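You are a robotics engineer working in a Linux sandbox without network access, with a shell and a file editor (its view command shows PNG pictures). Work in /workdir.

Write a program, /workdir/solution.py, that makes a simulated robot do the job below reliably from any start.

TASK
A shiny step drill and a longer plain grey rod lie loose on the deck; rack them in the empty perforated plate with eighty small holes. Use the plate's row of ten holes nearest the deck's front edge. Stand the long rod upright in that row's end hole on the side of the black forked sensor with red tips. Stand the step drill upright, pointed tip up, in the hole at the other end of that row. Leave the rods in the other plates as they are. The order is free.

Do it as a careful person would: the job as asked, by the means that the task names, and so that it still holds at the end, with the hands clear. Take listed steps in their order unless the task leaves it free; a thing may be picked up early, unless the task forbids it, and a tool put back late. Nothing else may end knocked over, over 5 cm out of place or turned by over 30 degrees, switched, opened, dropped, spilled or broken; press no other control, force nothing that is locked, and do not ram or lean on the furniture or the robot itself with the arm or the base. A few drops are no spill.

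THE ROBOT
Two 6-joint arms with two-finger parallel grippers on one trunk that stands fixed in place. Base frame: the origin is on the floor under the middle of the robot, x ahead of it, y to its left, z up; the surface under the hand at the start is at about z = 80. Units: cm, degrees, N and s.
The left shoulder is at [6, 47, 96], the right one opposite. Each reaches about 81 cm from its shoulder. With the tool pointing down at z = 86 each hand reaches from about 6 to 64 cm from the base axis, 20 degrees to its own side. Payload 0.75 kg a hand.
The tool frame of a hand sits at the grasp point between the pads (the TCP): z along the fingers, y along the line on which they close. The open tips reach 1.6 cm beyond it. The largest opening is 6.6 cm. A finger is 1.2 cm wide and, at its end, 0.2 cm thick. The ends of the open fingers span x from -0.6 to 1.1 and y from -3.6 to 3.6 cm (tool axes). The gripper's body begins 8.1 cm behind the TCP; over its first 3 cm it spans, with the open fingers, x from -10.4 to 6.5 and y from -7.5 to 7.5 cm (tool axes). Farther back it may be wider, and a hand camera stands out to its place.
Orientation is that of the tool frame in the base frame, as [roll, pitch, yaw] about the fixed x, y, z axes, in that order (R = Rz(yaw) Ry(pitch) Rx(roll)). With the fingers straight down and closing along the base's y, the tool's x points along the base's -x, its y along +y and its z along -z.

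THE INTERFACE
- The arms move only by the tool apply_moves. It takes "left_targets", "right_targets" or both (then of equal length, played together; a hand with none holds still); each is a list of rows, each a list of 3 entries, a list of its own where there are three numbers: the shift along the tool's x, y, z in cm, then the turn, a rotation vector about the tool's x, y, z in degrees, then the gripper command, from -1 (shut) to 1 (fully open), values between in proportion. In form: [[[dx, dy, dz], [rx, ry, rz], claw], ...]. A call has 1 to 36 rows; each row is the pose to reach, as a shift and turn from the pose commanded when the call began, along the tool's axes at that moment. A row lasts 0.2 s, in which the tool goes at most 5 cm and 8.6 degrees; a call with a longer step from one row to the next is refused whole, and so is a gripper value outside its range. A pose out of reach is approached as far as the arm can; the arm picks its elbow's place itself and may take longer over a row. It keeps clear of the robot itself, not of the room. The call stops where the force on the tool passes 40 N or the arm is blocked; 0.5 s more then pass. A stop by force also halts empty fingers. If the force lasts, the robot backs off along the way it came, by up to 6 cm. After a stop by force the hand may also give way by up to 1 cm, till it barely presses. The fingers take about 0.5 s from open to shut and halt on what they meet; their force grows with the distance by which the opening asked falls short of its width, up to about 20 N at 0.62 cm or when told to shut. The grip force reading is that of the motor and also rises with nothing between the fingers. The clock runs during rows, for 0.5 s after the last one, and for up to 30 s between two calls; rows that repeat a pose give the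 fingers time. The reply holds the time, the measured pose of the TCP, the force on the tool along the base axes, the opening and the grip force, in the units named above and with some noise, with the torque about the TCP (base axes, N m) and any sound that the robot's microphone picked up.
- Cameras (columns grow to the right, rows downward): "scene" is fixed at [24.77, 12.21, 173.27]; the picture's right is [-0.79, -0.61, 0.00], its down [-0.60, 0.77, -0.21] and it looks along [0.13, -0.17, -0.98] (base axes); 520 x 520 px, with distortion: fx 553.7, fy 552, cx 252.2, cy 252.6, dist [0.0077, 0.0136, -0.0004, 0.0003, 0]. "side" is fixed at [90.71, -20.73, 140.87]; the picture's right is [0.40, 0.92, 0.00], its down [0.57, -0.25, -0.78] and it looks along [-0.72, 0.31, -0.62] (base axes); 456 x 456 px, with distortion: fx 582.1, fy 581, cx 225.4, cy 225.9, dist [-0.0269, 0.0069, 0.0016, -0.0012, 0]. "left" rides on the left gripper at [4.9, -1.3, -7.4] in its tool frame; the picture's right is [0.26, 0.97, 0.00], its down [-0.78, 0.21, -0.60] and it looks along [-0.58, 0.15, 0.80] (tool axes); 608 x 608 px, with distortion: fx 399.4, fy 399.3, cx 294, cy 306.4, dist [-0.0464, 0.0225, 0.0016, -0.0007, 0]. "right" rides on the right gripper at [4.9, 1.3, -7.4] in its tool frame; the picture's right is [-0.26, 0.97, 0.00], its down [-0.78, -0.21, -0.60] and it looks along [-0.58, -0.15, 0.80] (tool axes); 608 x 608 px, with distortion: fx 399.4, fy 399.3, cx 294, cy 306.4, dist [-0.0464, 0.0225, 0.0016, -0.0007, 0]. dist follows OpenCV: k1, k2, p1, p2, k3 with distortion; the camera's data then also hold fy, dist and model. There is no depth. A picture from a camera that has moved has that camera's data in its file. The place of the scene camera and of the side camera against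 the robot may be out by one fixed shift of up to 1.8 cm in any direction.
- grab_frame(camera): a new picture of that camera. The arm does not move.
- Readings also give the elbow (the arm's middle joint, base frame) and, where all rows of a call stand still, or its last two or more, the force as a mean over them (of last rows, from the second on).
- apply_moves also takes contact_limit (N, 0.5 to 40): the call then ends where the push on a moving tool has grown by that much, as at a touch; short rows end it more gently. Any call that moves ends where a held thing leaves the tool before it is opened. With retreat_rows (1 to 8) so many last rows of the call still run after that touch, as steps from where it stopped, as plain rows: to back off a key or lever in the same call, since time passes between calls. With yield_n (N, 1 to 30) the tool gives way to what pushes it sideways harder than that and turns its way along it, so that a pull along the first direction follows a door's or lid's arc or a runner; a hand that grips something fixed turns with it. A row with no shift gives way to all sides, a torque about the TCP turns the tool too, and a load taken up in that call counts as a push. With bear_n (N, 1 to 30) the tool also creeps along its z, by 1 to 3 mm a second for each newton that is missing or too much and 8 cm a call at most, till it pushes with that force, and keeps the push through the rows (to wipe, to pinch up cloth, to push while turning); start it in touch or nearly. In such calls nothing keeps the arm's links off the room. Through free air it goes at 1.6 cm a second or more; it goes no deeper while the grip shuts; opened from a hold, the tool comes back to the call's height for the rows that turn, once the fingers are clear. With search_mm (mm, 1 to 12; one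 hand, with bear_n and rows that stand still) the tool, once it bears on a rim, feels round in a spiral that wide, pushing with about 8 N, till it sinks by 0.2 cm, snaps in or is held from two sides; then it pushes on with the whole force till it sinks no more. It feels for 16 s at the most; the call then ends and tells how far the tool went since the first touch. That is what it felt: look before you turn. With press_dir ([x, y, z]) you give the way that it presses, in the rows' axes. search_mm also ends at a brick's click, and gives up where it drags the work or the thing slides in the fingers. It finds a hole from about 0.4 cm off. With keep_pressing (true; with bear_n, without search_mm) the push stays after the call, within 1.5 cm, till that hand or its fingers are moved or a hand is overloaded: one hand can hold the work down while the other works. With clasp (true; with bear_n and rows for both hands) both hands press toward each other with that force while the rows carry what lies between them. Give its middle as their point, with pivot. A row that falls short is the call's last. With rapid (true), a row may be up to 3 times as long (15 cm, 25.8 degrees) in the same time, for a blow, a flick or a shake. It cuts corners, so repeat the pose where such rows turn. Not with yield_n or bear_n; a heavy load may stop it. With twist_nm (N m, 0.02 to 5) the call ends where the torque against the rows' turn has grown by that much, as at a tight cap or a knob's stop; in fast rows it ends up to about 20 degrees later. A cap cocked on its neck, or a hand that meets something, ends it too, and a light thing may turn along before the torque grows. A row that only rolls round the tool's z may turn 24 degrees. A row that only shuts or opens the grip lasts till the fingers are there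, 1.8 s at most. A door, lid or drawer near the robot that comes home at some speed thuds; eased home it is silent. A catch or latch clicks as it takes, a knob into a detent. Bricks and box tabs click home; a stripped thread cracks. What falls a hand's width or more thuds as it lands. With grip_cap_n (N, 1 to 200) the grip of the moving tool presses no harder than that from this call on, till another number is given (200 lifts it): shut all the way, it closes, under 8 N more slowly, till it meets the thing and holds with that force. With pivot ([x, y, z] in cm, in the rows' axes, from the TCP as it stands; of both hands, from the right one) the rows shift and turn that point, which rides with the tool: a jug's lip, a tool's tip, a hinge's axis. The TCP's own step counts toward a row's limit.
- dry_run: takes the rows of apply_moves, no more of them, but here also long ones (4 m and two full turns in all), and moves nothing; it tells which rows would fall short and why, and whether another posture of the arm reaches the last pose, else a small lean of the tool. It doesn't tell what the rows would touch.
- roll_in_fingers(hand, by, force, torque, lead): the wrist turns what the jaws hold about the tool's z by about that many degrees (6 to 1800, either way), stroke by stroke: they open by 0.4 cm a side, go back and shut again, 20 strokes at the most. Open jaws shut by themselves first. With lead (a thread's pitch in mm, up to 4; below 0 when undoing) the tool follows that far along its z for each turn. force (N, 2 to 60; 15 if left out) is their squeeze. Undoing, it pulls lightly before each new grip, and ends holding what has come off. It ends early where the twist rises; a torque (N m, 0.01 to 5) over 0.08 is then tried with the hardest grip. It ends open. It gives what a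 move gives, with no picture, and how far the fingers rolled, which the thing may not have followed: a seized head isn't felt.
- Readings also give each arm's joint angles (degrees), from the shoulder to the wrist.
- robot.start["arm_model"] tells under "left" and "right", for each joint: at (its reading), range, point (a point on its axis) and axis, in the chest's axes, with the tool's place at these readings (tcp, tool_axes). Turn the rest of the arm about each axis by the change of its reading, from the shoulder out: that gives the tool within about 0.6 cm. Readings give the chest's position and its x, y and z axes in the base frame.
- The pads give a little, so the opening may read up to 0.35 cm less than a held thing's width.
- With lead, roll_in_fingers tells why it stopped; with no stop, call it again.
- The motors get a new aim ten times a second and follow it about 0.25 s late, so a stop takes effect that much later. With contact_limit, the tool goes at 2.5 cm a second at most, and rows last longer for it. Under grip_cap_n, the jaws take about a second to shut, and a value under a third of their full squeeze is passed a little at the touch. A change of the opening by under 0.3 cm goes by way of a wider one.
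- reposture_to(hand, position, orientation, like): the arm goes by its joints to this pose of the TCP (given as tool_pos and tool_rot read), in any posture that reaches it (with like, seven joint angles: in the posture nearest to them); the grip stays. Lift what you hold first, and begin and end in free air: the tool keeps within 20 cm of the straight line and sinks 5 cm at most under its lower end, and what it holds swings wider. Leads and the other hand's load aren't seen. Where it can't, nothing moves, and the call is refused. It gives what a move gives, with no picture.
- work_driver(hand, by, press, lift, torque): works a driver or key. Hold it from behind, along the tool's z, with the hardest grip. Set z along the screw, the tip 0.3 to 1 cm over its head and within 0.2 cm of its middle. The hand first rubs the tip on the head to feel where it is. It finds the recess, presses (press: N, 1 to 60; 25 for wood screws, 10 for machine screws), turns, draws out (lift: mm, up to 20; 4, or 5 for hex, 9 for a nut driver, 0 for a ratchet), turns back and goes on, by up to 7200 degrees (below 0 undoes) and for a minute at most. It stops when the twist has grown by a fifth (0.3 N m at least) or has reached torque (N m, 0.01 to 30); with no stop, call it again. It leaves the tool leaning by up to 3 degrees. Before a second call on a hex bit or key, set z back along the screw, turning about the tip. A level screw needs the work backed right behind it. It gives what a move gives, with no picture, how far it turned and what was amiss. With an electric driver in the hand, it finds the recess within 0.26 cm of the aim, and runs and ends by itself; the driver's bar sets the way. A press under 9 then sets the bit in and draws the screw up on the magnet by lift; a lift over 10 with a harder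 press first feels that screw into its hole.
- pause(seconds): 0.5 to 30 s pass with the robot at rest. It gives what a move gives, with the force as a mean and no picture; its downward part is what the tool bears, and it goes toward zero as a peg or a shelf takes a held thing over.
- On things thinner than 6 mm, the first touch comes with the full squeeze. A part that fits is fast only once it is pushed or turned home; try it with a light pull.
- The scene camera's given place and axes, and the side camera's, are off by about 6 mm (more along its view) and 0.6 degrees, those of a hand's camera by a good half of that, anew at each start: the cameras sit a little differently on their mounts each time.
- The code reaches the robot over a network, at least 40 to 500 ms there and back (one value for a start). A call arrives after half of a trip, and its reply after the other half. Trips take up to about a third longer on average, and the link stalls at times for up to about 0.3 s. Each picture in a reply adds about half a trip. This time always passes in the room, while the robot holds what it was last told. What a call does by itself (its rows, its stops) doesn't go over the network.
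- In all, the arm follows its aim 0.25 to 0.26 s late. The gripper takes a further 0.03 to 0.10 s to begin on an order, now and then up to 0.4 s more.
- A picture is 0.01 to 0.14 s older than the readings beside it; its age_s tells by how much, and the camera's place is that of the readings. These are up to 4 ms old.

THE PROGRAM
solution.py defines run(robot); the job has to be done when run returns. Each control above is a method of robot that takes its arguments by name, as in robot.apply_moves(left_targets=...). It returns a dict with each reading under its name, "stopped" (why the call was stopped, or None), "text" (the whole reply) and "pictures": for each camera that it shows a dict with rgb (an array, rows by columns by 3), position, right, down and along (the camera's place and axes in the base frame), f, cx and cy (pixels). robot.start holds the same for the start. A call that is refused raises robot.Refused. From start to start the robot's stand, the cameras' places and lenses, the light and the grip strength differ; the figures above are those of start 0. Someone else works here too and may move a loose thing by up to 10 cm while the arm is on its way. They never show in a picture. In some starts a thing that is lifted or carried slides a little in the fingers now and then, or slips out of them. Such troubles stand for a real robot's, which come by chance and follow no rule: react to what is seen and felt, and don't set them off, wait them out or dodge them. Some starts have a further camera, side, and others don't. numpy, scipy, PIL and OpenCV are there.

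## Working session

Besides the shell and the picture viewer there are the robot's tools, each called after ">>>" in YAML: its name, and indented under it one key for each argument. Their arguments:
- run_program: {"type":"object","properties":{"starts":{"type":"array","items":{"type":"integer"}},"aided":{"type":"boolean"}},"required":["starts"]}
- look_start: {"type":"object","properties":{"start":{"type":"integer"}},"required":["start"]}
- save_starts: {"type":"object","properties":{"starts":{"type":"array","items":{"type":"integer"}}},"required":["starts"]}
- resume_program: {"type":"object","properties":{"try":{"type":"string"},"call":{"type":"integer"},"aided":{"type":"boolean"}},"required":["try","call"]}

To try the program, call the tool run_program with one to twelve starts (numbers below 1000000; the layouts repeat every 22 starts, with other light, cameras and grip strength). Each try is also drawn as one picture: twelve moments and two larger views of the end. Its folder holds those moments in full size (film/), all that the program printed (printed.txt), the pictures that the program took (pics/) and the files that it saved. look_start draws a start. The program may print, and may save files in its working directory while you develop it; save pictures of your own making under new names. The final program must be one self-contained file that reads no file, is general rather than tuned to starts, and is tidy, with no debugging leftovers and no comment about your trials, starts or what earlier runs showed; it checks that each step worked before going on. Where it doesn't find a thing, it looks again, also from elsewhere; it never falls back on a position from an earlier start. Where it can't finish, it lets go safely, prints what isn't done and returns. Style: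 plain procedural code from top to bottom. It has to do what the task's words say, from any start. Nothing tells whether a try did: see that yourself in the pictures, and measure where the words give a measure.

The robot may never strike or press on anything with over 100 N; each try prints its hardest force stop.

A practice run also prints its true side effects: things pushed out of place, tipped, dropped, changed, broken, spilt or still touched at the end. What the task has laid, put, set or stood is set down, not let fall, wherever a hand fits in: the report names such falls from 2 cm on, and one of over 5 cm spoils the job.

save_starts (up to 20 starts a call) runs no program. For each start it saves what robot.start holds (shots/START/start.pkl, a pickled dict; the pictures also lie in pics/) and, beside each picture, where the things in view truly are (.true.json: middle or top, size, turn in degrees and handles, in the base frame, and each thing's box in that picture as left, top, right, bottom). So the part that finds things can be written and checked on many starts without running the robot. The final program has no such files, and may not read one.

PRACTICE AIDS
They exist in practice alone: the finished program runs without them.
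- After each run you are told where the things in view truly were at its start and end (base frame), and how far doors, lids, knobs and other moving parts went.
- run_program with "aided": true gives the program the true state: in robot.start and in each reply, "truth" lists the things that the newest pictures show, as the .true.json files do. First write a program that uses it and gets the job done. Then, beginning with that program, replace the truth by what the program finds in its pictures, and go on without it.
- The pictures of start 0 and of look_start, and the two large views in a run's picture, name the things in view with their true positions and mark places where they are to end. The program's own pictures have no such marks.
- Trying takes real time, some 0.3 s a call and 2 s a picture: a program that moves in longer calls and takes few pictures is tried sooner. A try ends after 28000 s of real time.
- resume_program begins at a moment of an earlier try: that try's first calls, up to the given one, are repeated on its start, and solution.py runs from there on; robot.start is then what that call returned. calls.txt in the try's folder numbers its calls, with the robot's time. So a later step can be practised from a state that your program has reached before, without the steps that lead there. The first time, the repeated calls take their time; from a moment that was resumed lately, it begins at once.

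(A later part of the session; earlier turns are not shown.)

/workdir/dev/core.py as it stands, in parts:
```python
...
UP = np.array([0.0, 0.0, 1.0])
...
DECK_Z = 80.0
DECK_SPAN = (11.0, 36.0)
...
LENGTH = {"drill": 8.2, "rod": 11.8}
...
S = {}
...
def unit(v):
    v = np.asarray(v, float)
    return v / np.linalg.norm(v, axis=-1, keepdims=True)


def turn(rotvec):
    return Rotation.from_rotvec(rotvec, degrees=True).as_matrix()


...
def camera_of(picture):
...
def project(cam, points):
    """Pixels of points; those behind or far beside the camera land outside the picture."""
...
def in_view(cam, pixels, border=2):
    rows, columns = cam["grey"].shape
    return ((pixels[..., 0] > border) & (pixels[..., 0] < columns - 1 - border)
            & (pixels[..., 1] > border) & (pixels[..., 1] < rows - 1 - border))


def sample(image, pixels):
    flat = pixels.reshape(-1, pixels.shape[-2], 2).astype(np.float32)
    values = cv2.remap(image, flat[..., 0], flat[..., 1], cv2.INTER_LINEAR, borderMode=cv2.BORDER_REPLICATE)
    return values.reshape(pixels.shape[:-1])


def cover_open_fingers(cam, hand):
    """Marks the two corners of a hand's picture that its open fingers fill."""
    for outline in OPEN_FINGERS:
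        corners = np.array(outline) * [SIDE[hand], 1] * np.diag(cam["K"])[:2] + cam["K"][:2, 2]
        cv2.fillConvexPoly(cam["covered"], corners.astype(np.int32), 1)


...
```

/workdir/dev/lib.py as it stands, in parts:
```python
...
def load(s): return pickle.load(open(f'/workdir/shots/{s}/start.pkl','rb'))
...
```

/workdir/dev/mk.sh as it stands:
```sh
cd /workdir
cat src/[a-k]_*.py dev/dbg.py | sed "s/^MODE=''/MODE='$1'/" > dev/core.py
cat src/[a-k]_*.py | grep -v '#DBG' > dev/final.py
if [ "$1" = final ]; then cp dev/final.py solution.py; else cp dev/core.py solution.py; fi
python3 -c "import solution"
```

>>> run_program:
  starts: [2002,3113,4224,5335,6446,7557,8668,9779,12345,54321,424242,777777]
  aided: false

```text
start 2002: the program ran to its end; ended at 259 s after 153 calls; force stops 0; side effects: none; picture: runs/032_start2002/film.png
truly, at the start (base frame, cm): long carbide rod middle [30.6, 10.0, 80.5], turned -90.0 degrees; plate D row 1 hole 1 top [56.2, 8.3, 86.5], turned -89.0 degrees; step drill middle [32.4, -8.0, 80.5], turned -90.0 degrees; plate D row 1 hole 10 top [56.4, -7.2, 86.5], turned -89.0 degrees; eighty-hole perforated plate middle [62.4, 0.6, 87.6], turned -89.0 degrees
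truly, at the end (base frame, cm): long carbide rod middle [56.1, 8.3, 92.4], turned -175.0 degrees; plate D row 1 hole 1 top [56.2, 8.3, 86.5], turned -89.0 degrees; step drill middle [56.3, -7.2, 90.6], turned 75.0 degrees; plate D row 1 hole 10 top [56.4, -7.2, 86.5], turned -89.0 degrees; green start button middle [48.6, -38.5, 85.0], slid to -0.0 (shut 0.0, open 0.4); blue count clear button middle [48.6, -48.5, 85.0], slid to -0.0 (shut 0.0, open 0.4); cell light switch middle [48.2, -55.6, 85.2], turned to 90.0 degrees (shut 0.0, open 90.0)
truly, parts that move: console emergency stop slides from 0 (shut) to 8 (open) mm: 0 at the start, 0 to 0 on the way, 0 at the end; jaws drawer slides from 0 (shut) to 420 (open) mm: 0 at the start, 0 to 0 on the way, 0 at the end; cell light switch turns from 0 (shut) to 90 (open) degrees: 90 at the start, 90 to 90 on the way, 90 at the end; main switch turns from 0 (shut) to 90 (open) degrees: 90 at the start, 90 to 90 on the way, 90 at the end; green start button slides from 0 (shut) to 4 (open) mm: -0 at the start, -0 to -0 on the way, -0 at the end; blue count clear button slides from 0 (shut) to 4 (open) mm: -0 at the start, -0 to -0 on the way, -0 at the end
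The drill stands in its hole.
The piece slipped out of the left hand.
The piece slipped out of the left hand.
The rod stands in its hole.

start 3113: the program ran to its end; ended at 178 s after 127 calls; force stops 0; side effects: none; picture: runs/032_start3113/film.png
truly, at the start (base frame, cm): long carbide rod middle [30.6, 5.0, 80.5], turned -90.0 degrees; plate D row 1 hole 1 top [56.2, 3.3, 86.5], turned -89.0 degrees; step drill middle [32.4, -13.0, 80.5], turned -90.0 degrees; plate D row 1 hole 10 top [56.4, -12.2, 86.5], turned -89.0 degrees; green start button middle [48.6, -43.5, 85.0], slid to -0.0 (shut 0.0, open 0.4); black stop button middle [48.6, -48.5, 85.0], slid to -0.0 (shut 0.0, open 0.4); eighty-hole perforated plate middle [62.4, -4.4, 87.6], turned -89.0 degrees; blue count clear button middle [48.6, -53.5, 85.0], slid to -0.0 (shut 0.0, open 0.4); jaws drawer middle [40.2, 18.5, 68.7], slid to 0.0 (shut 0.0, open 42.0)
truly, at the end (base frame, cm): long carbide rod middle [56.1, 3.2, 92.4], turned 67.0 degrees; plate D row 1 hole 1 top [56.2, 3.3, 86.5], turned -89.0 degrees; step drill middle [56.4, -12.2, 90.6], turned 63.0 degrees; plate D row 1 hole 10 top [56.4, -12.2, 86.5], turned -89.0 degrees; green start button middle [48.6, -43.5, 85.0], slid to -0.0 (shut 0.0, open 0.4); black stop button middle [48.6, -48.5, 85.0], slid to -0.0 (shut 0.0, open 0.4); blue count clear button middle [48.6, -53.5, 85.0], slid to -0.0 (shut 0.0, open 0.4); console emergency stop middle [46.9, -65.0, 93.5], slid to 0.0 (shut 0.0, open 0.8); cell light switch middle [48.2, -60.6, 85.2], turned to 90.0 degrees (shut 0.0, open 90.0); jaws drawer middle [40.2, 18.5, 68.7], slid to 0.0 (shut 0.0, open 42.0)
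truly, parts that move: green start button slides from 0 (shut) to 4 (open) mm: -0 at the start, -0 to -0 on the way, -0 at the end; black stop button slides from 0 (shut) to 4 (open) mm: -0 at the start, -0 to -0 on the way, -0 at the end; blue count clear button slides from 0 (shut) to 4 (open) mm: -0 at the start, -0 to -0 on the way, -0 at the end; jaws drawer slides from 0 (shut) to 420 (open) mm: 0 at the start, 0 to 0 on the way, 0 at the end; console emergency stop slides from 0 (shut) to 8 (open) mm: 0 at the start, 0 to 0 on the way, 0 at the end; cell light switch turns from 0 (shut) to 90 (open) degrees: 90 at the start, 90 to 90 on the way, 90 at the end
The drill stands in its hole.
The rod stands in its hole.

start 4224: the program ran to its end; ended at 184 s after 140 calls; force stops 0; side effects: none; picture: runs/032_start4224/film.png
truly, at the start (base frame, cm): long carbide rod middle [30.6, 10.0, 80.5], turned -90.0 degrees; plate D row 1 hole 1 top [56.2, 8.3, 86.5], turned -89.0 degrees; step drill middle [32.4, -8.0, 80.5], turned -90.0 degrees; plate D row 1 hole 10 top [56.4, -7.2, 86.5], turned -89.0 degrees; eighty-hole perforated plate middle [62.4, 0.6, 87.6], turned -89.0 degrees; jaws drawer middle [40.2, 23.5, 68.7], slid to 0.0 (shut 0.0, open 42.0)
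truly, at the end (base frame, cm): long carbide rod middle [56.2, 8.2, 92.4], turned 77.0 degrees; plate D row 1 hole 1 top [56.2, 8.2, 86.5], turned -89.0 degrees; step drill middle [56.3, -7.3, 90.6], turned 79.0 degrees; plate D row 1 hole 10 top [56.3, -7.2, 86.5], turned -89.0 degrees; green start button middle [48.6, -38.5, 85.0], slid to -0.0 (shut 0.0, open 0.4); blue count clear button middle [48.6, -48.5, 85.0], slid to -0.0 (shut 0.0, open 0.4); cell light switch middle [48.2, -55.6, 85.2], turned to 90.0 degrees (shut 0.0, open 90.0); jaws drawer middle [40.2, 23.5, 68.7], slid to 0.0 (shut 0.0, open 42.0)
truly, parts that move: jaws drawer slides from 0 (shut) to 420 (open) mm: 0 at the start, 0 to 0 on the way, 0 at the end; green start button slides from 0 (shut) to 4 (open) mm: -0 at the start, -0 to -0 on the way, -0 at the end; black stop button slides from 0 (shut) to 4 (open) mm: -0 at the start, -0 to -0 on the way, -0 at the end; blue count clear button slides from 0 (shut) to 4 (open) mm: -0 at the start, -0 to -0 on the way, -0 at the end; console emergency stop slides from 0 (shut) to 8 (open) mm: 0 at the start, 0 to 0 on the way, 0 at the end; cell light switch turns from 0 (shut) to 90 (open) degrees: 90 at the start, 90 to 90 on the way, 90 at the end; main switch turns from 0 (shut) to 90 (open) degrees: 90 at the start, 90 to 90 on the way, 90 at the end
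The drill stands in its hole.
The rod stands in its hole.

start 5335: the program ran to its end; ended at 298 s after 155 calls; force stops 0; side effects: none; picture: runs/032_start5335/film.png
truly, at the start (base frame, cm): long carbide rod middle [30.6, 5.0, 80.5], turned -90.0 degrees; plate D row 1 hole 1 top [56.2, 3.3, 86.5], turned -89.0 degrees; step drill middle [32.4, -13.0, 80.5], turned -90.0 degrees; plate D row 1 hole 10 top [56.4, -12.2, 86.5], turned -89.0 degrees; jaws drawer middle [40.2, 18.5, 68.7], slid to 0.0 (shut 0.0, open 42.0); eighty-hole perforated plate middle [62.4, -4.4, 87.6], turned -89.0 degrees; black stop button middle [48.6, -48.5, 85.0], slid to -0.0 (shut 0.0, open 0.4)
truly, at the end (base frame, cm): long carbide rod middle [56.2, 3.3, 92.4], turned 84.0 degrees; plate D row 1 hole 1 top [56.2, 3.3, 86.5], turned -89.0 degrees; step drill middle [32.7, -14.0, 84.1], turned -104.0 degrees; plate D row 1 hole 10 top [56.4, -12.2, 86.5], turned -89.0 degrees; green start button middle [48.6, -43.5, 85.0], slid to -0.0 (shut 0.0, open 0.4); cell light switch middle [48.2, -60.6, 85.2], turned to 90.0 degrees (shut 0.0, open 90.0); jaws drawer middle [40.2, 18.5, 68.7], slid to 0.0 (shut 0.0, open 42.0)
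truly, parts that move: jaws drawer slides from 0 (shut) to 420 (open) mm: 0 at the start, 0 to 0 on the way, 0 at the end; black stop button slides from 0 (shut) to 4 (open) mm: -0 at the start, -0 to -0 on the way, -0 at the end; green start button slides from 0 (shut) to 4 (open) mm: -0 at the start, -0 to -0 on the way, -0 at the end; blue count clear button slides from 0 (shut) to 4 (open) mm: -0 at the start, -0 to -0 on the way, -0 at the end; console emergency stop slides from 0 (shut) to 8 (open) mm: 0 at the start, 0 to 0 on the way, 0 at the end; cell light switch turns from 0 (shut) to 90 (open) degrees: 90 at the start, 90 to 90 on the way, 90 at the end; main switch turns from 0 (shut) to 90 (open) degrees: 90 at the start, 90 to 90 on the way, 90 at the end; collets drawer slides from 0 (shut) to 420 (open) mm: 0 at the start, 0 to 0 on the way, 0 at the end
The piece slipped out of the right hand.
The drill is not racked: it is seen neither on the deck nor in its hole.
The rod stands in its hole.

start 6446: the program ran to its end; ended at 170 s after 123 calls; force stops 0; side effects: none; picture: runs/032_start6446/film.png
truly, at the start (base frame, cm): long carbide rod middle [30.6, 10.0, 80.5], turned -90.0 degrees; plate D row 1 hole 1 top [56.2, 8.3, 86.5], turned -89.0 degrees; step drill middle [32.4, -8.0, 80.5], turned -90.0 degrees; plate D row 1 hole 10 top [56.4, -7.2, 86.5], turned -89.0 degrees; green start button middle [48.6, -38.5, 85.0], slid to -0.0 (shut 0.0, open 0.4); eighty-hole perforated plate middle [62.4, 0.6, 87.6], turned -89.0 degrees
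truly, at the end (base frame, cm): long carbide rod middle [56.1, 8.3, 92.4], turned 73.0 degrees; plate D row 1 hole 1 top [56.2, 8.3, 86.5], turned -89.0 degrees; step drill middle [56.4, -7.2, 90.6], turned 83.0 degrees; plate D row 1 hole 10 top [56.4, -7.2, 86.5], turned -89.0 degrees; green start button middle [48.6, -38.5, 85.0], slid to -0.0 (shut 0.0, open 0.4); blue count clear button middle [48.6, -48.5, 85.0], slid to -0.0 (shut 0.0, open 0.4); console emergency stop middle [46.9, -60.0, 93.5], slid to 0.0 (shut 0.0, open 0.8); cell light switch middle [48.2, -55.6, 85.2], turned to 90.0 degrees (shut 0.0, open 90.0)
truly, parts that move: green start button slides from 0 (shut) to 4 (open) mm: -0 at the start, -0 to -0 on the way, -0 at the end; console emergency stop slides from 0 (shut) to 8 (open) mm: 0 at the start, 0 to 0 on the way, 0 at the end; black stop button slides from 0 (shut) to 4 (open) mm: -0 at the start, -0 to -0 on the way, -0 at the end; blue count clear button slides from 0 (shut) to 4 (open) mm: -0 at the start, -0 to -0 on the way, -0 at the end; cell light switch turns from 0 (shut) to 90 (open) degrees: 90 at the start, 90 to 90 on the way, 90 at the end; main switch turns from 0 (shut) to 90 (open) degrees: 90 at the start, 90 to 90 on the way, 90 at the end; jaws drawer slides from 0 (shut) to 420 (open) mm: 0 at the start, 0 to 0 on the way, 0 at the end
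The drill stands in its hole.
The rod stands in its hole.

start 7557: the program ran to its end; ended at 194 s after 145 calls; force stops 0; side effects: none; picture: runs/032_start7557/film.png
truly, at the start (base frame, cm): long carbide rod middle [30.6, 5.0, 80.5], turned -90.0 degrees; plate D row 1 hole 1 top [56.2, 3.3, 86.5], turned -89.0 degrees; step drill middle [32.4, -13.0, 80.5], turned -90.0 degrees; plate D row 1 hole 10 top [56.4, -12.2, 86.5], turned -89.0 degrees; eighty-hole perforated plate middle [62.4, -4.4, 87.6], turned -89.0 degrees; green start button middle [48.6, -43.5, 85.0], slid to -0.0 (shut 0.0, open 0.4); jaws drawer middle [40.2, 18.5, 68.7], slid to 0.0 (shut 0.0, open 42.0)
truly, at the end (base frame, cm): long carbide rod middle [56.2, 3.3, 92.4], turned 78.0 degrees; plate D row 1 hole 1 top [56.2, 3.3, 86.5], turned -89.0 degrees; step drill middle [56.4, -12.2, 90.6], turned -3.0 degrees; plate D row 1 hole 10 top [56.4, -12.2, 86.5], turned -89.0 degrees; green start button middle [48.6, -43.5, 85.0], slid to -0.0 (shut 0.0, open 0.4); cell light switch middle [48.2, -60.6, 85.2], turned to 90.0 degrees (shut 0.0, open 90.0); jaws drawer middle [40.2, 18.5, 68.7], slid to 0.0 (shut 0.0, open 42.0)
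truly, parts that move: green start button slides from 0 (shut) to 4 (open) mm: -0 at the start, -0 to -0 on the way, -0 at the end; jaws drawer slides from 0 (shut) to 420 (open) mm: 0 at the start, 0 to 0 on the way, 0 at the end; black stop button slides from 0 (shut) to 4 (open) mm: -0 at the start, -0 to -0 on the way, -0 at the end; blue count clear button slides from 0 (shut) to 4 (open) mm: -0 at the start, -0 to -0 on the way, -0 at the end; console emergency stop slides from 0 (shut) to 8 (open) mm: 0 at the start, 0 to 0 on the way, 0 at the end; cell light switch turns from 0 (shut) to 90 (open) degrees: 90 at the start, 90 to 90 on the way, 90 at the end
The piece slipped out of the right hand.
The drill stands in its hole.
The rod stands in its hole.

start 8668: the program ran to its end; ended at 214 s after 138 calls; force stops 0; side effects: none; picture: runs/032_start8668/film.png
truly, at the start (base frame, cm): long carbide rod middle [30.6, 10.0, 80.5], turned -90.0 degrees; plate D row 1 hole 1 top [56.2, 8.3, 86.5], turned -89.0 degrees; step drill middle [32.4, -8.0, 80.5], turned -90.0 degrees; plate D row 1 hole 10 top [56.4, -7.2, 86.5], turned -89.0 degrees; eighty-hole perforated plate middle [62.4, 0.6, 87.6], turned -89.0 degrees; jaws drawer middle [40.2, 23.5, 68.7], slid to 0.0 (shut 0.0, open 42.0)
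truly, at the end (base frame, cm): long carbide rod middle [56.1, 8.3, 92.4], turned -7.0 degrees; plate D row 1 hole 1 top [56.1, 8.3, 86.5], turned -90.0 degrees; step drill middle [56.2, -7.2, 90.6], turned 79.0 degrees; plate D row 1 hole 10 top [56.3, -7.2, 86.5], turned -90.0 degrees; green start button middle [48.6, -38.5, 85.0], slid to -0.0 (shut 0.0, open 0.4); black stop button middle [48.6, -43.5, 85.0], slid to -0.0 (shut 0.0, open 0.4); blue count clear button middle [48.6, -48.5, 85.0], slid to -0.0 (shut 0.0, open 0.4); cell light switch middle [48.2, -55.6, 85.2], turned to 90.0 degrees (shut 0.0, open 90.0); jaws drawer middle [40.2, 23.5, 68.7], slid to 0.0 (shut 0.0, open 42.0)
truly, parts that move: jaws drawer slides from 0 (shut) to 420 (open) mm: 0 at the start, 0 to 0 on the way, 0 at the end; narrow cupboard door turns from 0 (shut) to 100 (open) degrees: 0 at the start, 0 to 0 on the way, 0 at the end; green start button slides from 0 (shut) to 4 (open) mm: -0 at the start, -0 to -0 on the way, -0 at the end; black stop button slides from 0 (shut) to 4 (open) mm: -0 at the start, -0 to -0 on the way, -0 at the end; blue count clear button slides from 0 (shut) to 4 (open) mm: -0 at the start, -0 to -0 on the way, -0 at the end; cell light switch turns from 0 (shut) to 90 (open) degrees: 90 at the start, 90 to 90 on the way, 90 at the end
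The drill stands in its hole.
The rod stands in its hole.

start 9779: the program ran to its end; ended at 227 s after 156 calls; force stops 0; side effects: none; picture: runs/032_start9779/film.png
truly, at the start (base frame, cm): long carbide rod middle [30.6, 5.0, 80.5], turned -90.0 degrees; plate D row 1 hole 1 top [56.2, 3.3, 86.5], turned -89.0 degrees; step drill middle [32.4, -13.0, 80.5], turned -90.0 degrees; plate D row 1 hole 10 top [56.4, -12.2, 86.5], turned -89.0 degrees; eighty-hole perforated plate middle [62.4, -4.4, 87.6], turned -89.0 degrees; jaws drawer middle [40.2, 18.5, 68.7], slid to 0.0 (shut 0.0, open 42.0); green start button middle [48.6, -43.5, 85.0], slid to -0.0 (shut 0.0, open 0.4); black stop button middle [48.6, -48.5, 85.0], slid to -0.0 (shut 0.0, open 0.4)
truly, at the end (base frame, cm): long carbide rod middle [56.2, 3.3, 92.4], turned 79.0 degrees; plate D row 1 hole 1 top [56.2, 3.3, 86.5], turned -89.0 degrees; step drill middle [56.4, -12.2, 90.6], turned -63.0 degrees; plate D row 1 hole 10 top [56.4, -12.2, 86.5], turned -89.0 degrees; green start button middle [48.6, -43.5, 85.0], slid to -0.0 (shut 0.0, open 0.4); black stop button middle [48.6, -48.5, 85.0], slid to -0.0 (shut 0.0, open 0.4); cell light switch middle [48.2, -60.6, 85.2], turned to 90.0 degrees (shut 0.0, open 90.0); jaws drawer middle [40.2, 18.5, 68.7], slid to 0.0 (shut 0.0, open 42.0)
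truly, parts that move: jaws drawer slides from 0 (shut) to 420 (open) mm: 0 at the start, 0 to 0 on the way, 0 at the end; green start button slides from 0 (shut) to 4 (open) mm: -0 at the start, -0 to -0 on the way, -0 at the end; black stop button slides from 0 (shut) to 4 (open) mm: -0 at the start, -0 to -0 on the way, -0 at the end; blue count clear button slides from 0 (shut) to 4 (open) mm: -0 at the start, -0 to -0 on the way, -0 at the end; cell light switch turns from 0 (shut) to 90 (open) degrees: 90 at the start, 90 to 90 on the way, 90 at the end; console emergency stop slides from 0 (shut) to 8 (open) mm: 0 at the start, 0 to 0 on the way, 0 at the end; narrow cupboard door turns from 0 (shut) to 100 (open) degrees: 0 at the start, 0 to 0 on the way, 0 at the end
The drill stands in its hole.
The rod stands in its hole.

start 12345: the program ran to its end; ended at 201 s after 125 calls; force stops 0; side effects: none; picture: runs/032_start12345/film.png
truly, at the start (base frame, cm): long carbide rod middle [30.6, 10.0, 80.5], turned -90.0 degrees; plate D row 1 hole 1 top [56.2, 8.3, 86.5], turned -89.0 degrees; step drill middle [32.4, -8.0, 80.5], turned -90.0 degrees; plate D row 1 hole 10 top [56.4, -7.2, 86.5], turned -89.0 degrees; eighty-hole perforated plate middle [62.4, 0.6, 87.6], turned -89.0 degrees; jaws drawer middle [40.2, 23.5, 68.7], slid to 0.0 (shut 0.0, open 42.0); black stop button middle [48.6, -43.5, 85.0], slid to -0.0 (shut 0.0, open 0.4)
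truly, at the end (base frame, cm): long carbide rod middle [56.1, 8.2, 92.4], turned 78.0 degrees; plate D row 1 hole 1 top [56.1, 8.2, 86.5], turned -89.0 degrees; step drill middle [56.2, -7.3, 90.6], turned 82.0 degrees; plate D row 1 hole 10 top [56.3, -7.3, 86.5], turned -89.0 degrees; green start button middle [48.6, -38.5, 85.0], slid to -0.0 (shut 0.0, open 0.4); black stop button middle [48.6, -43.5, 85.0], slid to -0.0 (shut 0.0, open 0.4); jaws drawer middle [40.2, 23.5, 68.7], slid to 0.0 (shut 0.0, open 42.0); main switch middle [48.2, -63.1, 85.2], turned to 90.0 degrees (shut 0.0, open 90.0)
truly, parts that move: jaws drawer slides from 0 (shut) to 420 (open) mm: 0 at the start, 0 to 0 on the way, 0 at the end; black stop button slides from 0 (shut) to 4 (open) mm: -0 at the start, -0 to -0 on the way, -0 at the end; console emergency stop slides from 0 (shut) to 8 (open) mm: 0 at the start, 0 to 0 on the way, 0 at the end; cell light switch turns from 0 (shut) to 90 (open) degrees: 90 at the start, 90 to 90 on the way, 90 at the end; main switch turns from 0 (shut) to 90 (open) degrees: 90 at the start, 90 to 90 on the way, 90 at the end; collets drawer slides from 0 (shut) to 420 (open) mm: 0 at the start, 0 to 0 on the way, 0 at the end; narrow cupboard door turns from 0 (shut) to 100 (open) degrees: 0 at the start, 0 to 0 on the way, 0 at the end; green start button slides from 0 (shut) to 4 (open) mm: -0 at the start, -0 to -0 on the way, -0 at the end
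The drill stands in its hole.
The rod stands in its hole.

start 54321: the program ran to its end; ended at 189 s after 130 calls; force stops 0; side effects: none; picture: runs/032_start54321/film.png
truly, at the start (base frame, cm): long carbide rod middle [30.6, 10.0, 80.5], turned -90.0 degrees; plate D row 1 hole 1 top [56.2, 8.2, 86.5], turned -89.0 degrees; step drill middle [32.4, -8.0, 80.5], turned -90.0 degrees; plate D row 1 hole 10 top [56.4, -7.2, 86.5], turned -89.0 degrees; eighty-hole perforated plate middle [62.4, 0.6, 87.6], turned -89.0 degrees; jaws drawer middle [40.2, 23.5, 68.7], slid to 0.0 (shut 0.0, open 42.0); green start button middle [48.6, -38.5, 85.0], slid to -0.0 (shut 0.0, open 0.4)
truly, at the end (base frame, cm): long carbide rod middle [56.1, 8.3, 92.4], turned 72.0 degrees; plate D row 1 hole 1 top [56.2, 8.2, 86.5], turned -89.0 degrees; step drill middle [56.3, -7.2, 90.6], turned 72.0 degrees; plate D row 1 hole 10 top [56.4, -7.2, 86.5], turned -89.0 degrees; green start button middle [48.6, -38.5, 85.0], slid to -0.0 (shut 0.0, open 0.4); black stop button middle [48.6, -43.5, 85.0], slid to -0.0 (shut 0.0, open 0.4); blue count clear button middle [48.6, -48.5, 85.0], slid to -0.0 (shut 0.0, open 0.4); cell light switch middle [48.1, -55.6, 85.2], turned to 90.0 degrees (shut 0.0, open 90.0); jaws drawer middle [40.2, 23.5, 68.7], slid to 0.0 (shut 0.0, open 42.0); main switch middle [48.1, -63.1, 85.2], turned to 90.0 degrees (shut 0.0, open 90.0)
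truly, parts that move: jaws drawer slides from 0 (shut) to 420 (open) mm: 0 at the start, 0 to 0 on the way, 0 at the end; green start button slides from 0 (shut) to 4 (open) mm: -0 at the start, -0 to -0 on the way, -0 at the end; black stop button slides from 0 (shut) to 4 (open) mm: -0 at the start, -0 to -0 on the way, -0 at the end; blue count clear button slides from 0 (shut) to 4 (open) mm: -0 at the start, -0 to -0 on the way, -0 at the end; console emergency stop slides from 0 (shut) to 8 (open) mm: 0 at the start, 0 to 0 on the way, 0 at the end; cell light switch turns from 0 (shut) to 90 (open) degrees: 90 at the start, 90 to 90 on the way, 90 at the end; main switch turns from 0 (shut) to 90 (open) degrees: 90 at the start, 90 to 90 on the way, 90 at the end; narrow cupboard door turns from 0 (shut) to 100 (open) degrees: 0 at the start, 0 to 0 on the way, 0 at the end
The drill stands in its hole.
The rod stands in its hole.

start 424242: the program ran to its end; ended at 211 s after 135 calls; force stops 0; side effects: none; picture: runs/032_start424242/film.png
truly, at the start (base frame, cm): long carbide rod middle [30.6, 0.0, 80.5], turned -90.0 degrees; plate D row 1 hole 1 top [56.2, -1.8, 86.5], turned -89.0 degrees; step drill middle [32.4, -18.0, 80.5], turned -90.0 degrees; plate D row 1 hole 10 top [56.4, -17.2, 86.5], turned -89.0 degrees; green start button middle [48.6, -48.5, 85.0], slid to -0.0 (shut 0.0, open 0.4); eighty-hole perforated plate middle [62.4, -9.4, 87.6], turned -89.0 degrees; jaws drawer middle [40.2, 13.5, 68.7], slid to 0.0 (shut 0.0, open 42.0); black stop button middle [48.6, -53.5, 85.0], slid to -0.0 (shut 0.0, open 0.4); blue count clear button middle [48.6, -58.5, 85.0], slid to -0.0 (shut 0.0, open 0.4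); thin carbide rod middle [78.6, -17.6, 90.7], turned -117.0 degrees; thin carbide rod middle [78.6, -15.9, 90.7], turned -154.0 degrees
truly, at the end (base frame, cm): long carbide rod middle [56.1, -1.7, 92.4], turned 74.0 degrees; plate D row 1 hole 1 top [56.2, -1.8, 86.5], turned -89.0 degrees; step drill middle [56.4, -17.3, 90.6], turned 71.0 degrees; plate D row 1 hole 10 top [56.4, -17.2, 86.5], turned -89.0 degrees; green start button middle [48.6, -48.5, 85.0], slid to -0.0 (shut 0.0, open 0.4); black stop button middle [48.6, -53.5, 85.0], slid to -0.0 (shut 0.0, open 0.4); blue count clear button middle [48.6, -58.5, 85.0], slid to -0.0 (shut 0.0, open 0.4)
truly, parts that move: green start button slides from 0 (shut) to 4 (open) mm: -0 at the start, -0 to -0 on the way, -0 at the end; jaws drawer slides from 0 (shut) to 420 (open) mm: 0 at the start, 0 to 0 on the way, 0 at the end; black stop button slides from 0 (shut) to 4 (open) mm: -0 at the start, -0 to -0 on the way, -0 at the end; blue count clear button slides from 0 (shut) to 4 (open) mm: -0 at the start, -0 to -0 on the way, -0 at the end; collets drawer slides from 0 (shut) to 420 (open) mm: 0 at the start, 0 to 0 on the way, 0 at the end; narrow cupboard door turns from 0 (shut) to 100 (open) degrees: 0 at the start, 0 to 0 on the way, 0 at the end
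The drill stands in its hole.
The rod stands in its hole.

start 777777: the program ran to its end; ended at 191 s after 140 calls; force stops 0; side effects: none; picture: runs/032_start777777/film.png
truly, at the start (base frame, cm): long carbide rod middle [30.6, 5.0, 80.5], turned -90.0 degrees; plate D row 1 hole 1 top [56.2, 3.2, 86.5], turned -89.0 degrees; step drill middle [32.4, -13.0, 80.5], turned -90.0 degrees; plate D row 1 hole 10 top [56.4, -12.2, 86.5], turned -89.0 degrees; eighty-hole perforated plate middle [62.4, -4.4, 87.6], turned -89.0 degrees; jaws drawer middle [40.2, 18.5, 68.7], slid to 0.0 (shut 0.0, open 42.0)
truly, at the end (base frame, cm): long carbide rod middle [56.2, 3.3, 92.4], turned 70.0 degrees; plate D row 1 hole 1 top [56.2, 3.2, 86.5], turned -89.0 degrees; step drill middle [56.4, -12.2, 90.6], turned 57.0 degrees; plate D row 1 hole 10 top [56.4, -12.2, 86.5], turned -89.0 degrees; green start button middle [48.6, -43.5, 85.0], slid to -0.0 (shut 0.0, open 0.4); cell light switch middle [48.1, -60.6, 85.2], turned to 90.0 degrees (shut 0.0, open 90.0); jaws drawer middle [40.2, 18.5, 68.7], slid to 0.0 (shut 0.0, open 42.0)
truly, parts that move: jaws drawer slides from 0 (shut) to 420 (open) mm: 0 at the start, 0 to 0 on the way, 0 at the end; black stop button slides from 0 (shut) to 4 (open) mm: -0 at the start, -0 to -0 on the way, -0 at the end; console emergency stop slides from 0 (shut) to 8 (open) mm: 0 at the start, 0 to 0 on the way, 0 at the end; green start button slides from 0 (shut) to 4 (open) mm: -0 at the start, -0 to -0 on the way, -0 at the end; cell light switch turns from 0 (shut) to 90 (open) degrees: 90 at the start, 90 to 90 on the way, 90 at the end
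The drill stands in its hole.
The rod stands in its hole.
```

View /workdir/runs/032_start5335/film.png

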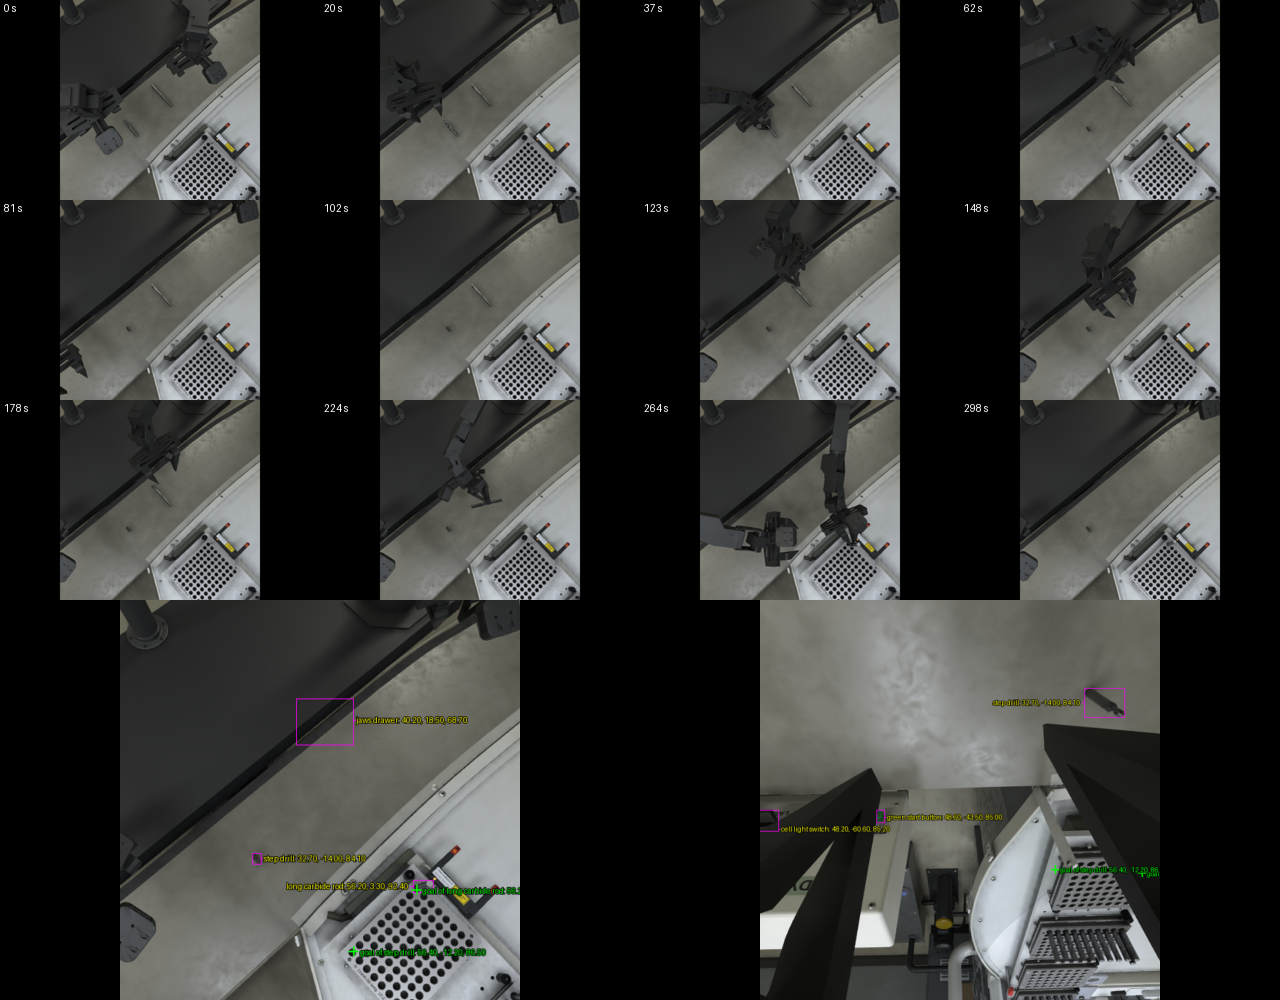

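```bash
cd /workdir && sed -n 1,45p runs/032_start5335/calls.txt | tr '\n' ';'; echo; python3 - <<'E'
import glob,json,os,cv2,numpy as np
d='runs/032_start5335'
fs=[f for f in sorted(glob.glob(d+'/pics/*.json')) if int(os.path.basename(f)[:3])>10][:12]
T=[]
for f in fs:
    m=json.load(open(f)); im=cv2.resize(cv2.imread(f[:-5]+'.png'),(380,380),interpolation=cv2.INTER_AREA)
    cv2.putText(im,os.path.basename(f)[:-5]+' %s'%np.round(m['position']).astype(int),(4,16),0,0.5,(0,255,255),1); T.append(im)
cv2.imwrite('pics/f5335.png',np.vstack([np.hstack(T[i:i+4]) for i in range(0,12,4)]))
E
```

```text
1 2.5 s apply_moves;2 7.1 s apply_moves;3 8.9 s apply_moves;4 9.4 s grab_frame;5 14.2 s apply_moves;6 15.4 s apply_moves;7 20.0 s apply_moves;8 21.5 s apply_moves;9 22.0 s grab_frame;10 24.6 s apply_moves;11 25.1 s grab_frame;12 27.4 s apply_moves;13 27.8 s grab_frame;14 30.3 s apply_moves;15 31.9 s apply_moves;16 35.0 s apply_moves;17 37.0 s apply_moves;18 40.1 s apply_moves;19 42.3 s apply_moves;20 44.3 s apply_moves;21 44.7 s grab_frame;22 47.2 s apply_moves;23 47.7 s grab_frame;24 51.2 s apply_moves;25 51.6 s grab_frame;26 56.2 s apply_moves;27 56.6 s grab_frame;28 61.8 s apply_moves;29 63.0 s apply_moves;30 63.4 s grab_frame;31 67.1 s apply_moves;32 68.4 s apply_moves;33 68.9 s grab_frame;34 71.4 s apply_moves;35 71.9 s grab_frame;36 75.6 s apply_moves;37 76.1 s grab_frame;38 80.6 s apply_moves;39 81.0 s grab_frame;40 86.0 s apply_moves;41 86.5 s grab_frame;42 90.5 s apply_moves;43 91.0 s grab_frame;44 93.5 s apply_moves;45 94.0 s grab_frame;
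```

View /workdir/pics/f5335.png

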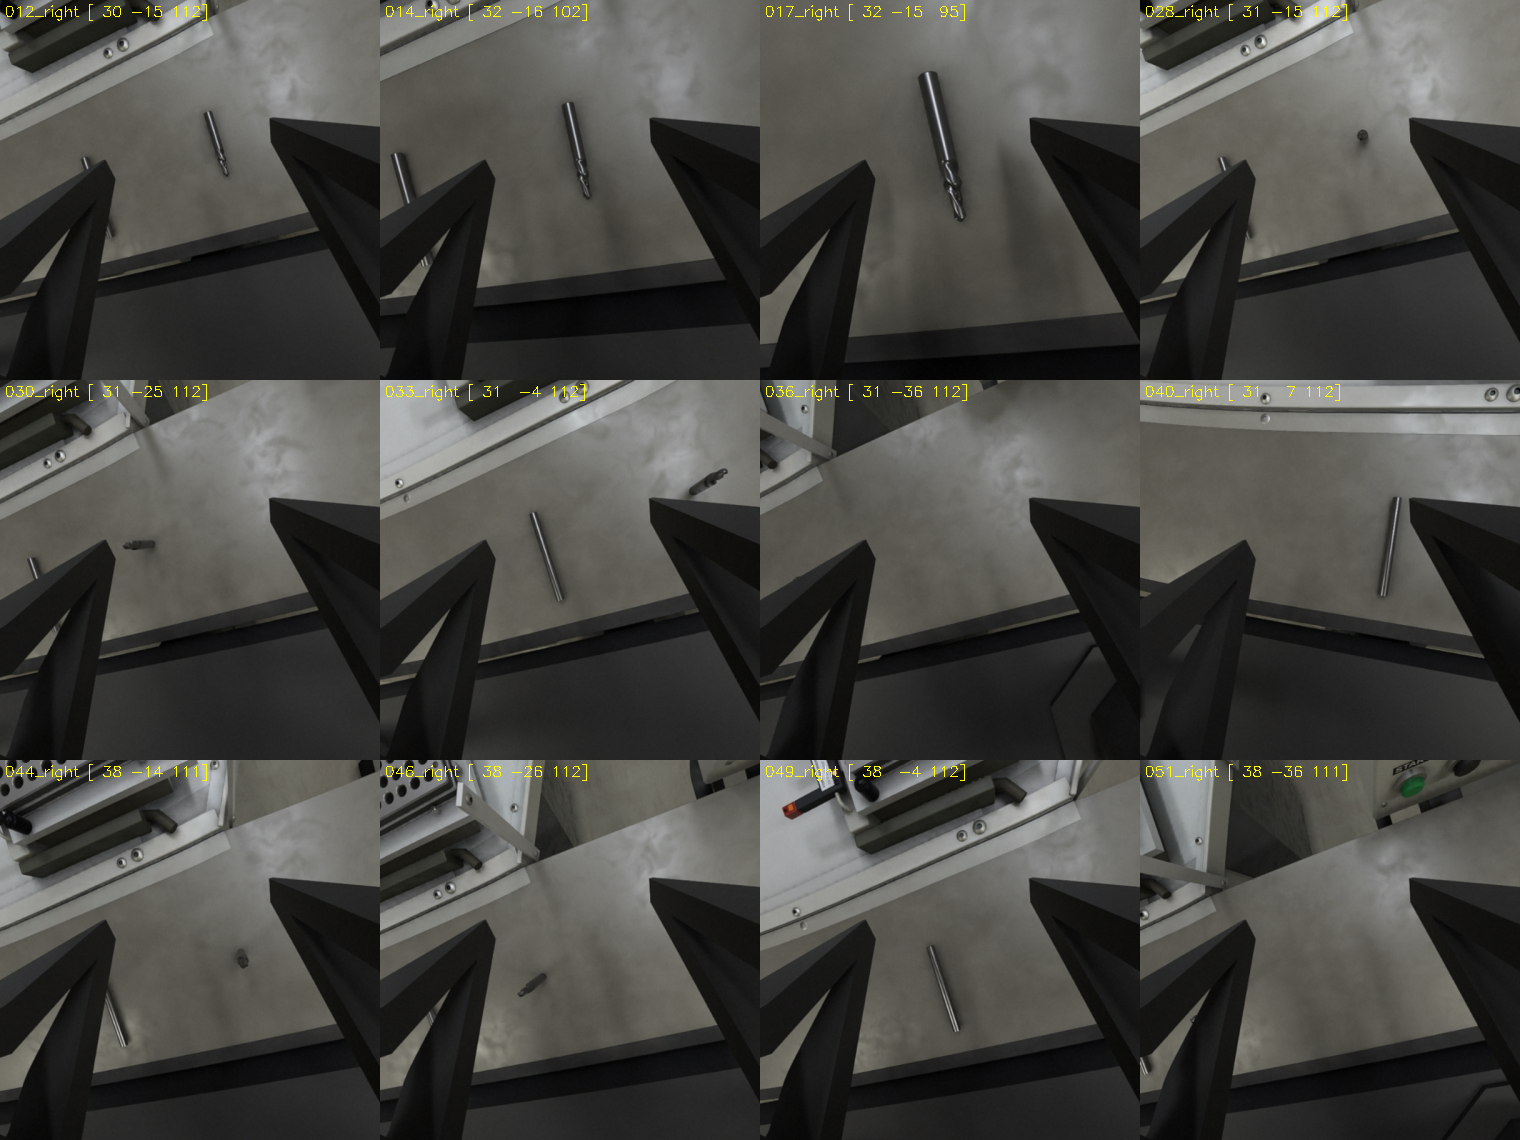

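```bash
cd /workdir && cp -r src src_032 && cat >> src/c_deck.py <<'E'
def standing_likeness(kind, cam, feet):
    """For each foot: by how much a piece standing there is darker than the deck all round its outline."""
    image = np.log(cv2.GaussianBlur(cam["grey"], (0, 0), 1.5) + 10)
    away = unit((feet - cam["at"]) * [1, 1, 0] + 1e-6)
    across = np.cross(UP, away)

    def shade(offset):
        pixels = project(cam, feet + offset)
        return np.where(in_view(cam, pixels) & (sample(cam["covered"], pixels) < 0.5), sample(image, pixels), np.nan)
    heights = np.linspace(0.4, 0.8 * LENGTH[kind], 6)[:, None] * UP
    inside = [(shade(up - 0.25 * across) + shade(up + 0.25 * across)) / 2 for up in heights]
    flanks = [np.minimum(shade(up - across), shade(up + across)) - dark for up, dark in zip(heights, inside)]
    ends = [shade(-1.1 * away) - inside[0], shade(LENGTH[kind] * UP + 1.1 * away) - inside[-1]]
    return np.nan_to_num(np.minimum.reduce([np.mean(flanks[:3], 0), np.mean(flanks[3:], 0)] + ends)).astype(np.float32)


def find_standing(kind, cams, plate):
    """The foot of a piece that stands on end on the deck, if two of the pictures agree on it; else None."""
    cells = np.stack(np.meshgrid(-np.arange(*DECK_SPAN, 0.2), np.arange(-24, 40, 0.2)), -1)
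    feet = (plate["corner"] + cells @ plate["axes"][:2]) * [1, 1, 0] + DECK_Z * UP
    maps = np.array([standing_likeness(kind, cam, feet) for cam in cams])
    agreed = np.sort([cv2.dilate(likeness, np.ones((11, 11), np.uint8)) for likeness in maps], axis=0)[-2]
    S["dbg"] = "standing %.2f" % agreed.max()  #DBG
    if agreed.max() < 0.12:
        return None
    near = np.linalg.norm(feet - feet[agreed == agreed.max()][0], axis=-1) < 2.5
    return np.average(feet[near], axis=0, weights=np.maximum(maps[:, near] - 0.1, 0).sum(0) ** 2)


E
tail -c 300 src_032/c_deck.py | cat -A | tail -4; head -3 src/d_arm.py; sh dev/mk.sh; cat > dev/t70.py <<'E'
import sys,glob,json,os,time
import numpy as np, cv2
sys.path.insert(0,'/workdir/dev')
import core as s
def load(f):
    m=json.load(open(f)); m['rgb']=cv2.imread(f[:-5]+'.png')[...,::-1]; cam=s.camera_of(m)
    s.cover_open_fingers(cam,os.path.basename(f)[4:-5]); return cam
def views(d):
    out=[]
    for f in sorted(glob.glob(d+'/pics/*.json')):
        if int(os.path.basename(f)[:3])>0 and f.endswith(('left.json','right.json')):
            m=json.load(open(f))
            if m['along'][2]<-0.8 and m['position'][2]>108: out.append(f)
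    return out
def plate_of(n):
    k=n%22; y0=-5 if k==21 else [0,-10,-5][k%3]
    return {'corner':np.array([56.4,-7.2+y0,89]),'axes':s.turn([0,0,0.7]).T}
if __name__=='__main__':
    fs=views('runs/032_start5335')[1:]; plate=plate_of(5335)
    cells = np.stack(np.meshgrid(-np.arange(*s.DECK_SPAN, 0.2), np.arange(-24, 40, 0.2)), -1)
    feet = (plate["corner"] + cells @ plate["axes"][:2]) * [1, 1, 0] + 80 * s.UP
    near=np.linalg.norm(feet-[32.7,-14,80],axis=-1)<4
    cams=[load(f) for f in fs]
    for f,c in zip(fs,cams):
        t=time.time(); m=s.standing_likeness('drill',c,feet)
        a=np.where(near,m,-1); b=np.where(near,-1,m)
        print(os.path.basename(f)[:-5],c['at'].round(),'true %.2f'%a.max(),feet[a==a.max()][0][:2].round(1),'other %.2f'%b.max(),feet[b==b.max()][0][:2].round(1),'%.2fs'%(time.time()-t))
    for i in range(0,len(cams)-5,6): print(i,s.find_standing('drill',cams[i:i+6],plate),s.S['dbg'],s.find_standing('rod',cams[i:i+6],plate),s.S['dbg'])
E
python3 dev/t70.py
```

```text
            return dict(bar, middle=cam["at"] + (bar["middle"] - cam["at"]) * LENGTH[kind] / bar["length"])$
    return None$
$
$
# ---------------------------------------------------------------- arms

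JOINTS = [0, 1, 3, 4, 5, 6]
028_right [ 31. -15. 112.] true 0.52 [ 33.2 -15.7] other 0.03 [ 29.  -16.1] 0.08s
030_right [ 31. -25. 112.] true 0.39 [ 32.  -15.9] other 0.06 [ 40.5 -20.2] 0.07s
033_right [ 31.  -4. 112.] true 0.00 [ 33.7 -17.9] other 0.08 [34.6  2.3] 0.07s
036_right [ 31. -36. 112.] true 0.00 [ 33.7 -17.9] other 0.02 [ 28.6 -28.5] 0.07s
040_right [ 31.   7. 112.] true 0.00 [ 33.7 -17.9] other 0.08 [28.4  3.7] 0.07s
044_right [ 38. -14. 111.] true 0.37 [ 32.6 -16.3] other 0.03 [ 27.2 -12.8] 0.07s
046_right [ 38. -26. 112.] true 0.45 [ 32.3 -16.9] other 0.04 [ 35.9 -24.3] 0.06s
049_right [ 38.  -4. 112.] true 0.00 [ 33.7 -17.9] other 0.02 [37.5 -4.2] 0.07s
051_right [ 38. -36. 111.] true 0.00 [ 33.7 -17.9] other 0.01 [ 44.9 -21.1] 0.07s
054_right [ 37.   6. 112.] true 0.00 [ 33.7 -17.9] other 0.07 [27.6  3. ] 0.08s
057_right [ 24. -14. 111.] true 0.68 [ 33.  -15.3] other 0.03 [ 25.8 -11.4] 0.07s
060_right [ 23. -26. 112.] true 0.56 [ 32.  -15.5] other 0.03 [ 38.9 -19.8] 0.06s
062_right [ 24.  -4. 112.] true 0.63 [ 34.  -15.3] other 0.04 [33.8  2.5] 0.06s
065_right [ 24. -36. 112.] true 0.55 [ 30.5 -16.5] other 0.14 [ 30.1 -17.1] 0.07s
069_right [ 22.   7. 111.] true 0.00 [ 33.7 -17.9] other 0.25 [31.   3.7] 0.06s
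076_left [ 30. -11. 111.] true 0.47 [ 31.4 -15.3] other 0.09 [ 44.9 -17.1] 0.07s
080_left [ 31.  -1. 111.] true 0.00 [ 33.7 -17.9] other 0.06 [26.8  2.2] 0.07s
082_left [ 31.  10. 113.] true 0.00 [ 33.7 -17.9] other 0.15 [34.4  4.1] 0.07s
084_left [ 31.  21. 112.] true 0.00 [ 33.7 -17.9] other 0.08 [43.8 21.8] 0.07s
088_left [ 38. -11. 112.] true 0.37 [ 30.8 -15.7] other 0.12 [ 45.3 -16.7] 0.07s
091_left [ 38.  -1. 111.] true 0.00 [ 33.7 -17.9] other 0.11 [35.   2.1] 0.07s
094_left [ 38.  10. 111.] true 0.00 [ 33.7 -17.9] other 0.08 [26.6  3.6] 0.06s
097_left [ 38.  21. 112.] true 0.00 [ 33.7 -17.9] other 0.06 [44.8 21.3] 0.08s
100_left [ 22. -11. 112.] true 0.64 [ 30.6 -14.7] other 0.04 [42.5 -6.6] 0.08s
104_left [ 24.  -1. 111.] true 0.61 [ 32.2 -14.1] other 0.04 [32.2 -9.7] 0.09s
106_left [ 24.  10. 112.] true 0.00 [ 33.7 -17.9] other 0.18 [33.   5.1] 0.07s
108_left [ 24.  21. 112.] true 0.00 [ 33.7 -17.9] other 0.02 [38.3 14.4] 0.08s
111_left [ 31.   7. 113.] true 0.00 [ 33.7 -17.9] other 0.17 [34.2  4.3] 0.08s
121_left [ 31.   7. 112.] true 0.00 [ 33.7 -17.9] other 0.02 [32.6  5.1] 0.08s
123_left [ 31.  17. 112.] true 0.00 [ 33.7 -17.9] other 0.02 [26.2 20.4] 0.08s
127_left [ 29.  -5. 112.] true 0.24 [ 31.4 -14.3] other 0.19 [37.1 -4.4] 0.08s
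0 [ 32.72 -15.94  80.  ] standing 0.39 [ 33.   -15.71  80.  ] standing 0.26
6 [ 32.33 -15.65  80.  ] standing 0.56 [ 32.3  -15.76  80.  ] standing 0.42
12 [ 31.21 -15.86  80.  ] standing 0.47 None standing 0.10
18 [ 30.83 -14.83  80.  ] standing 0.37 [ 30.48 -14.46  80.  ] standing 0.12
24 [33.34  4.66 80.  ] standing 0.17 None standing 0.07
```

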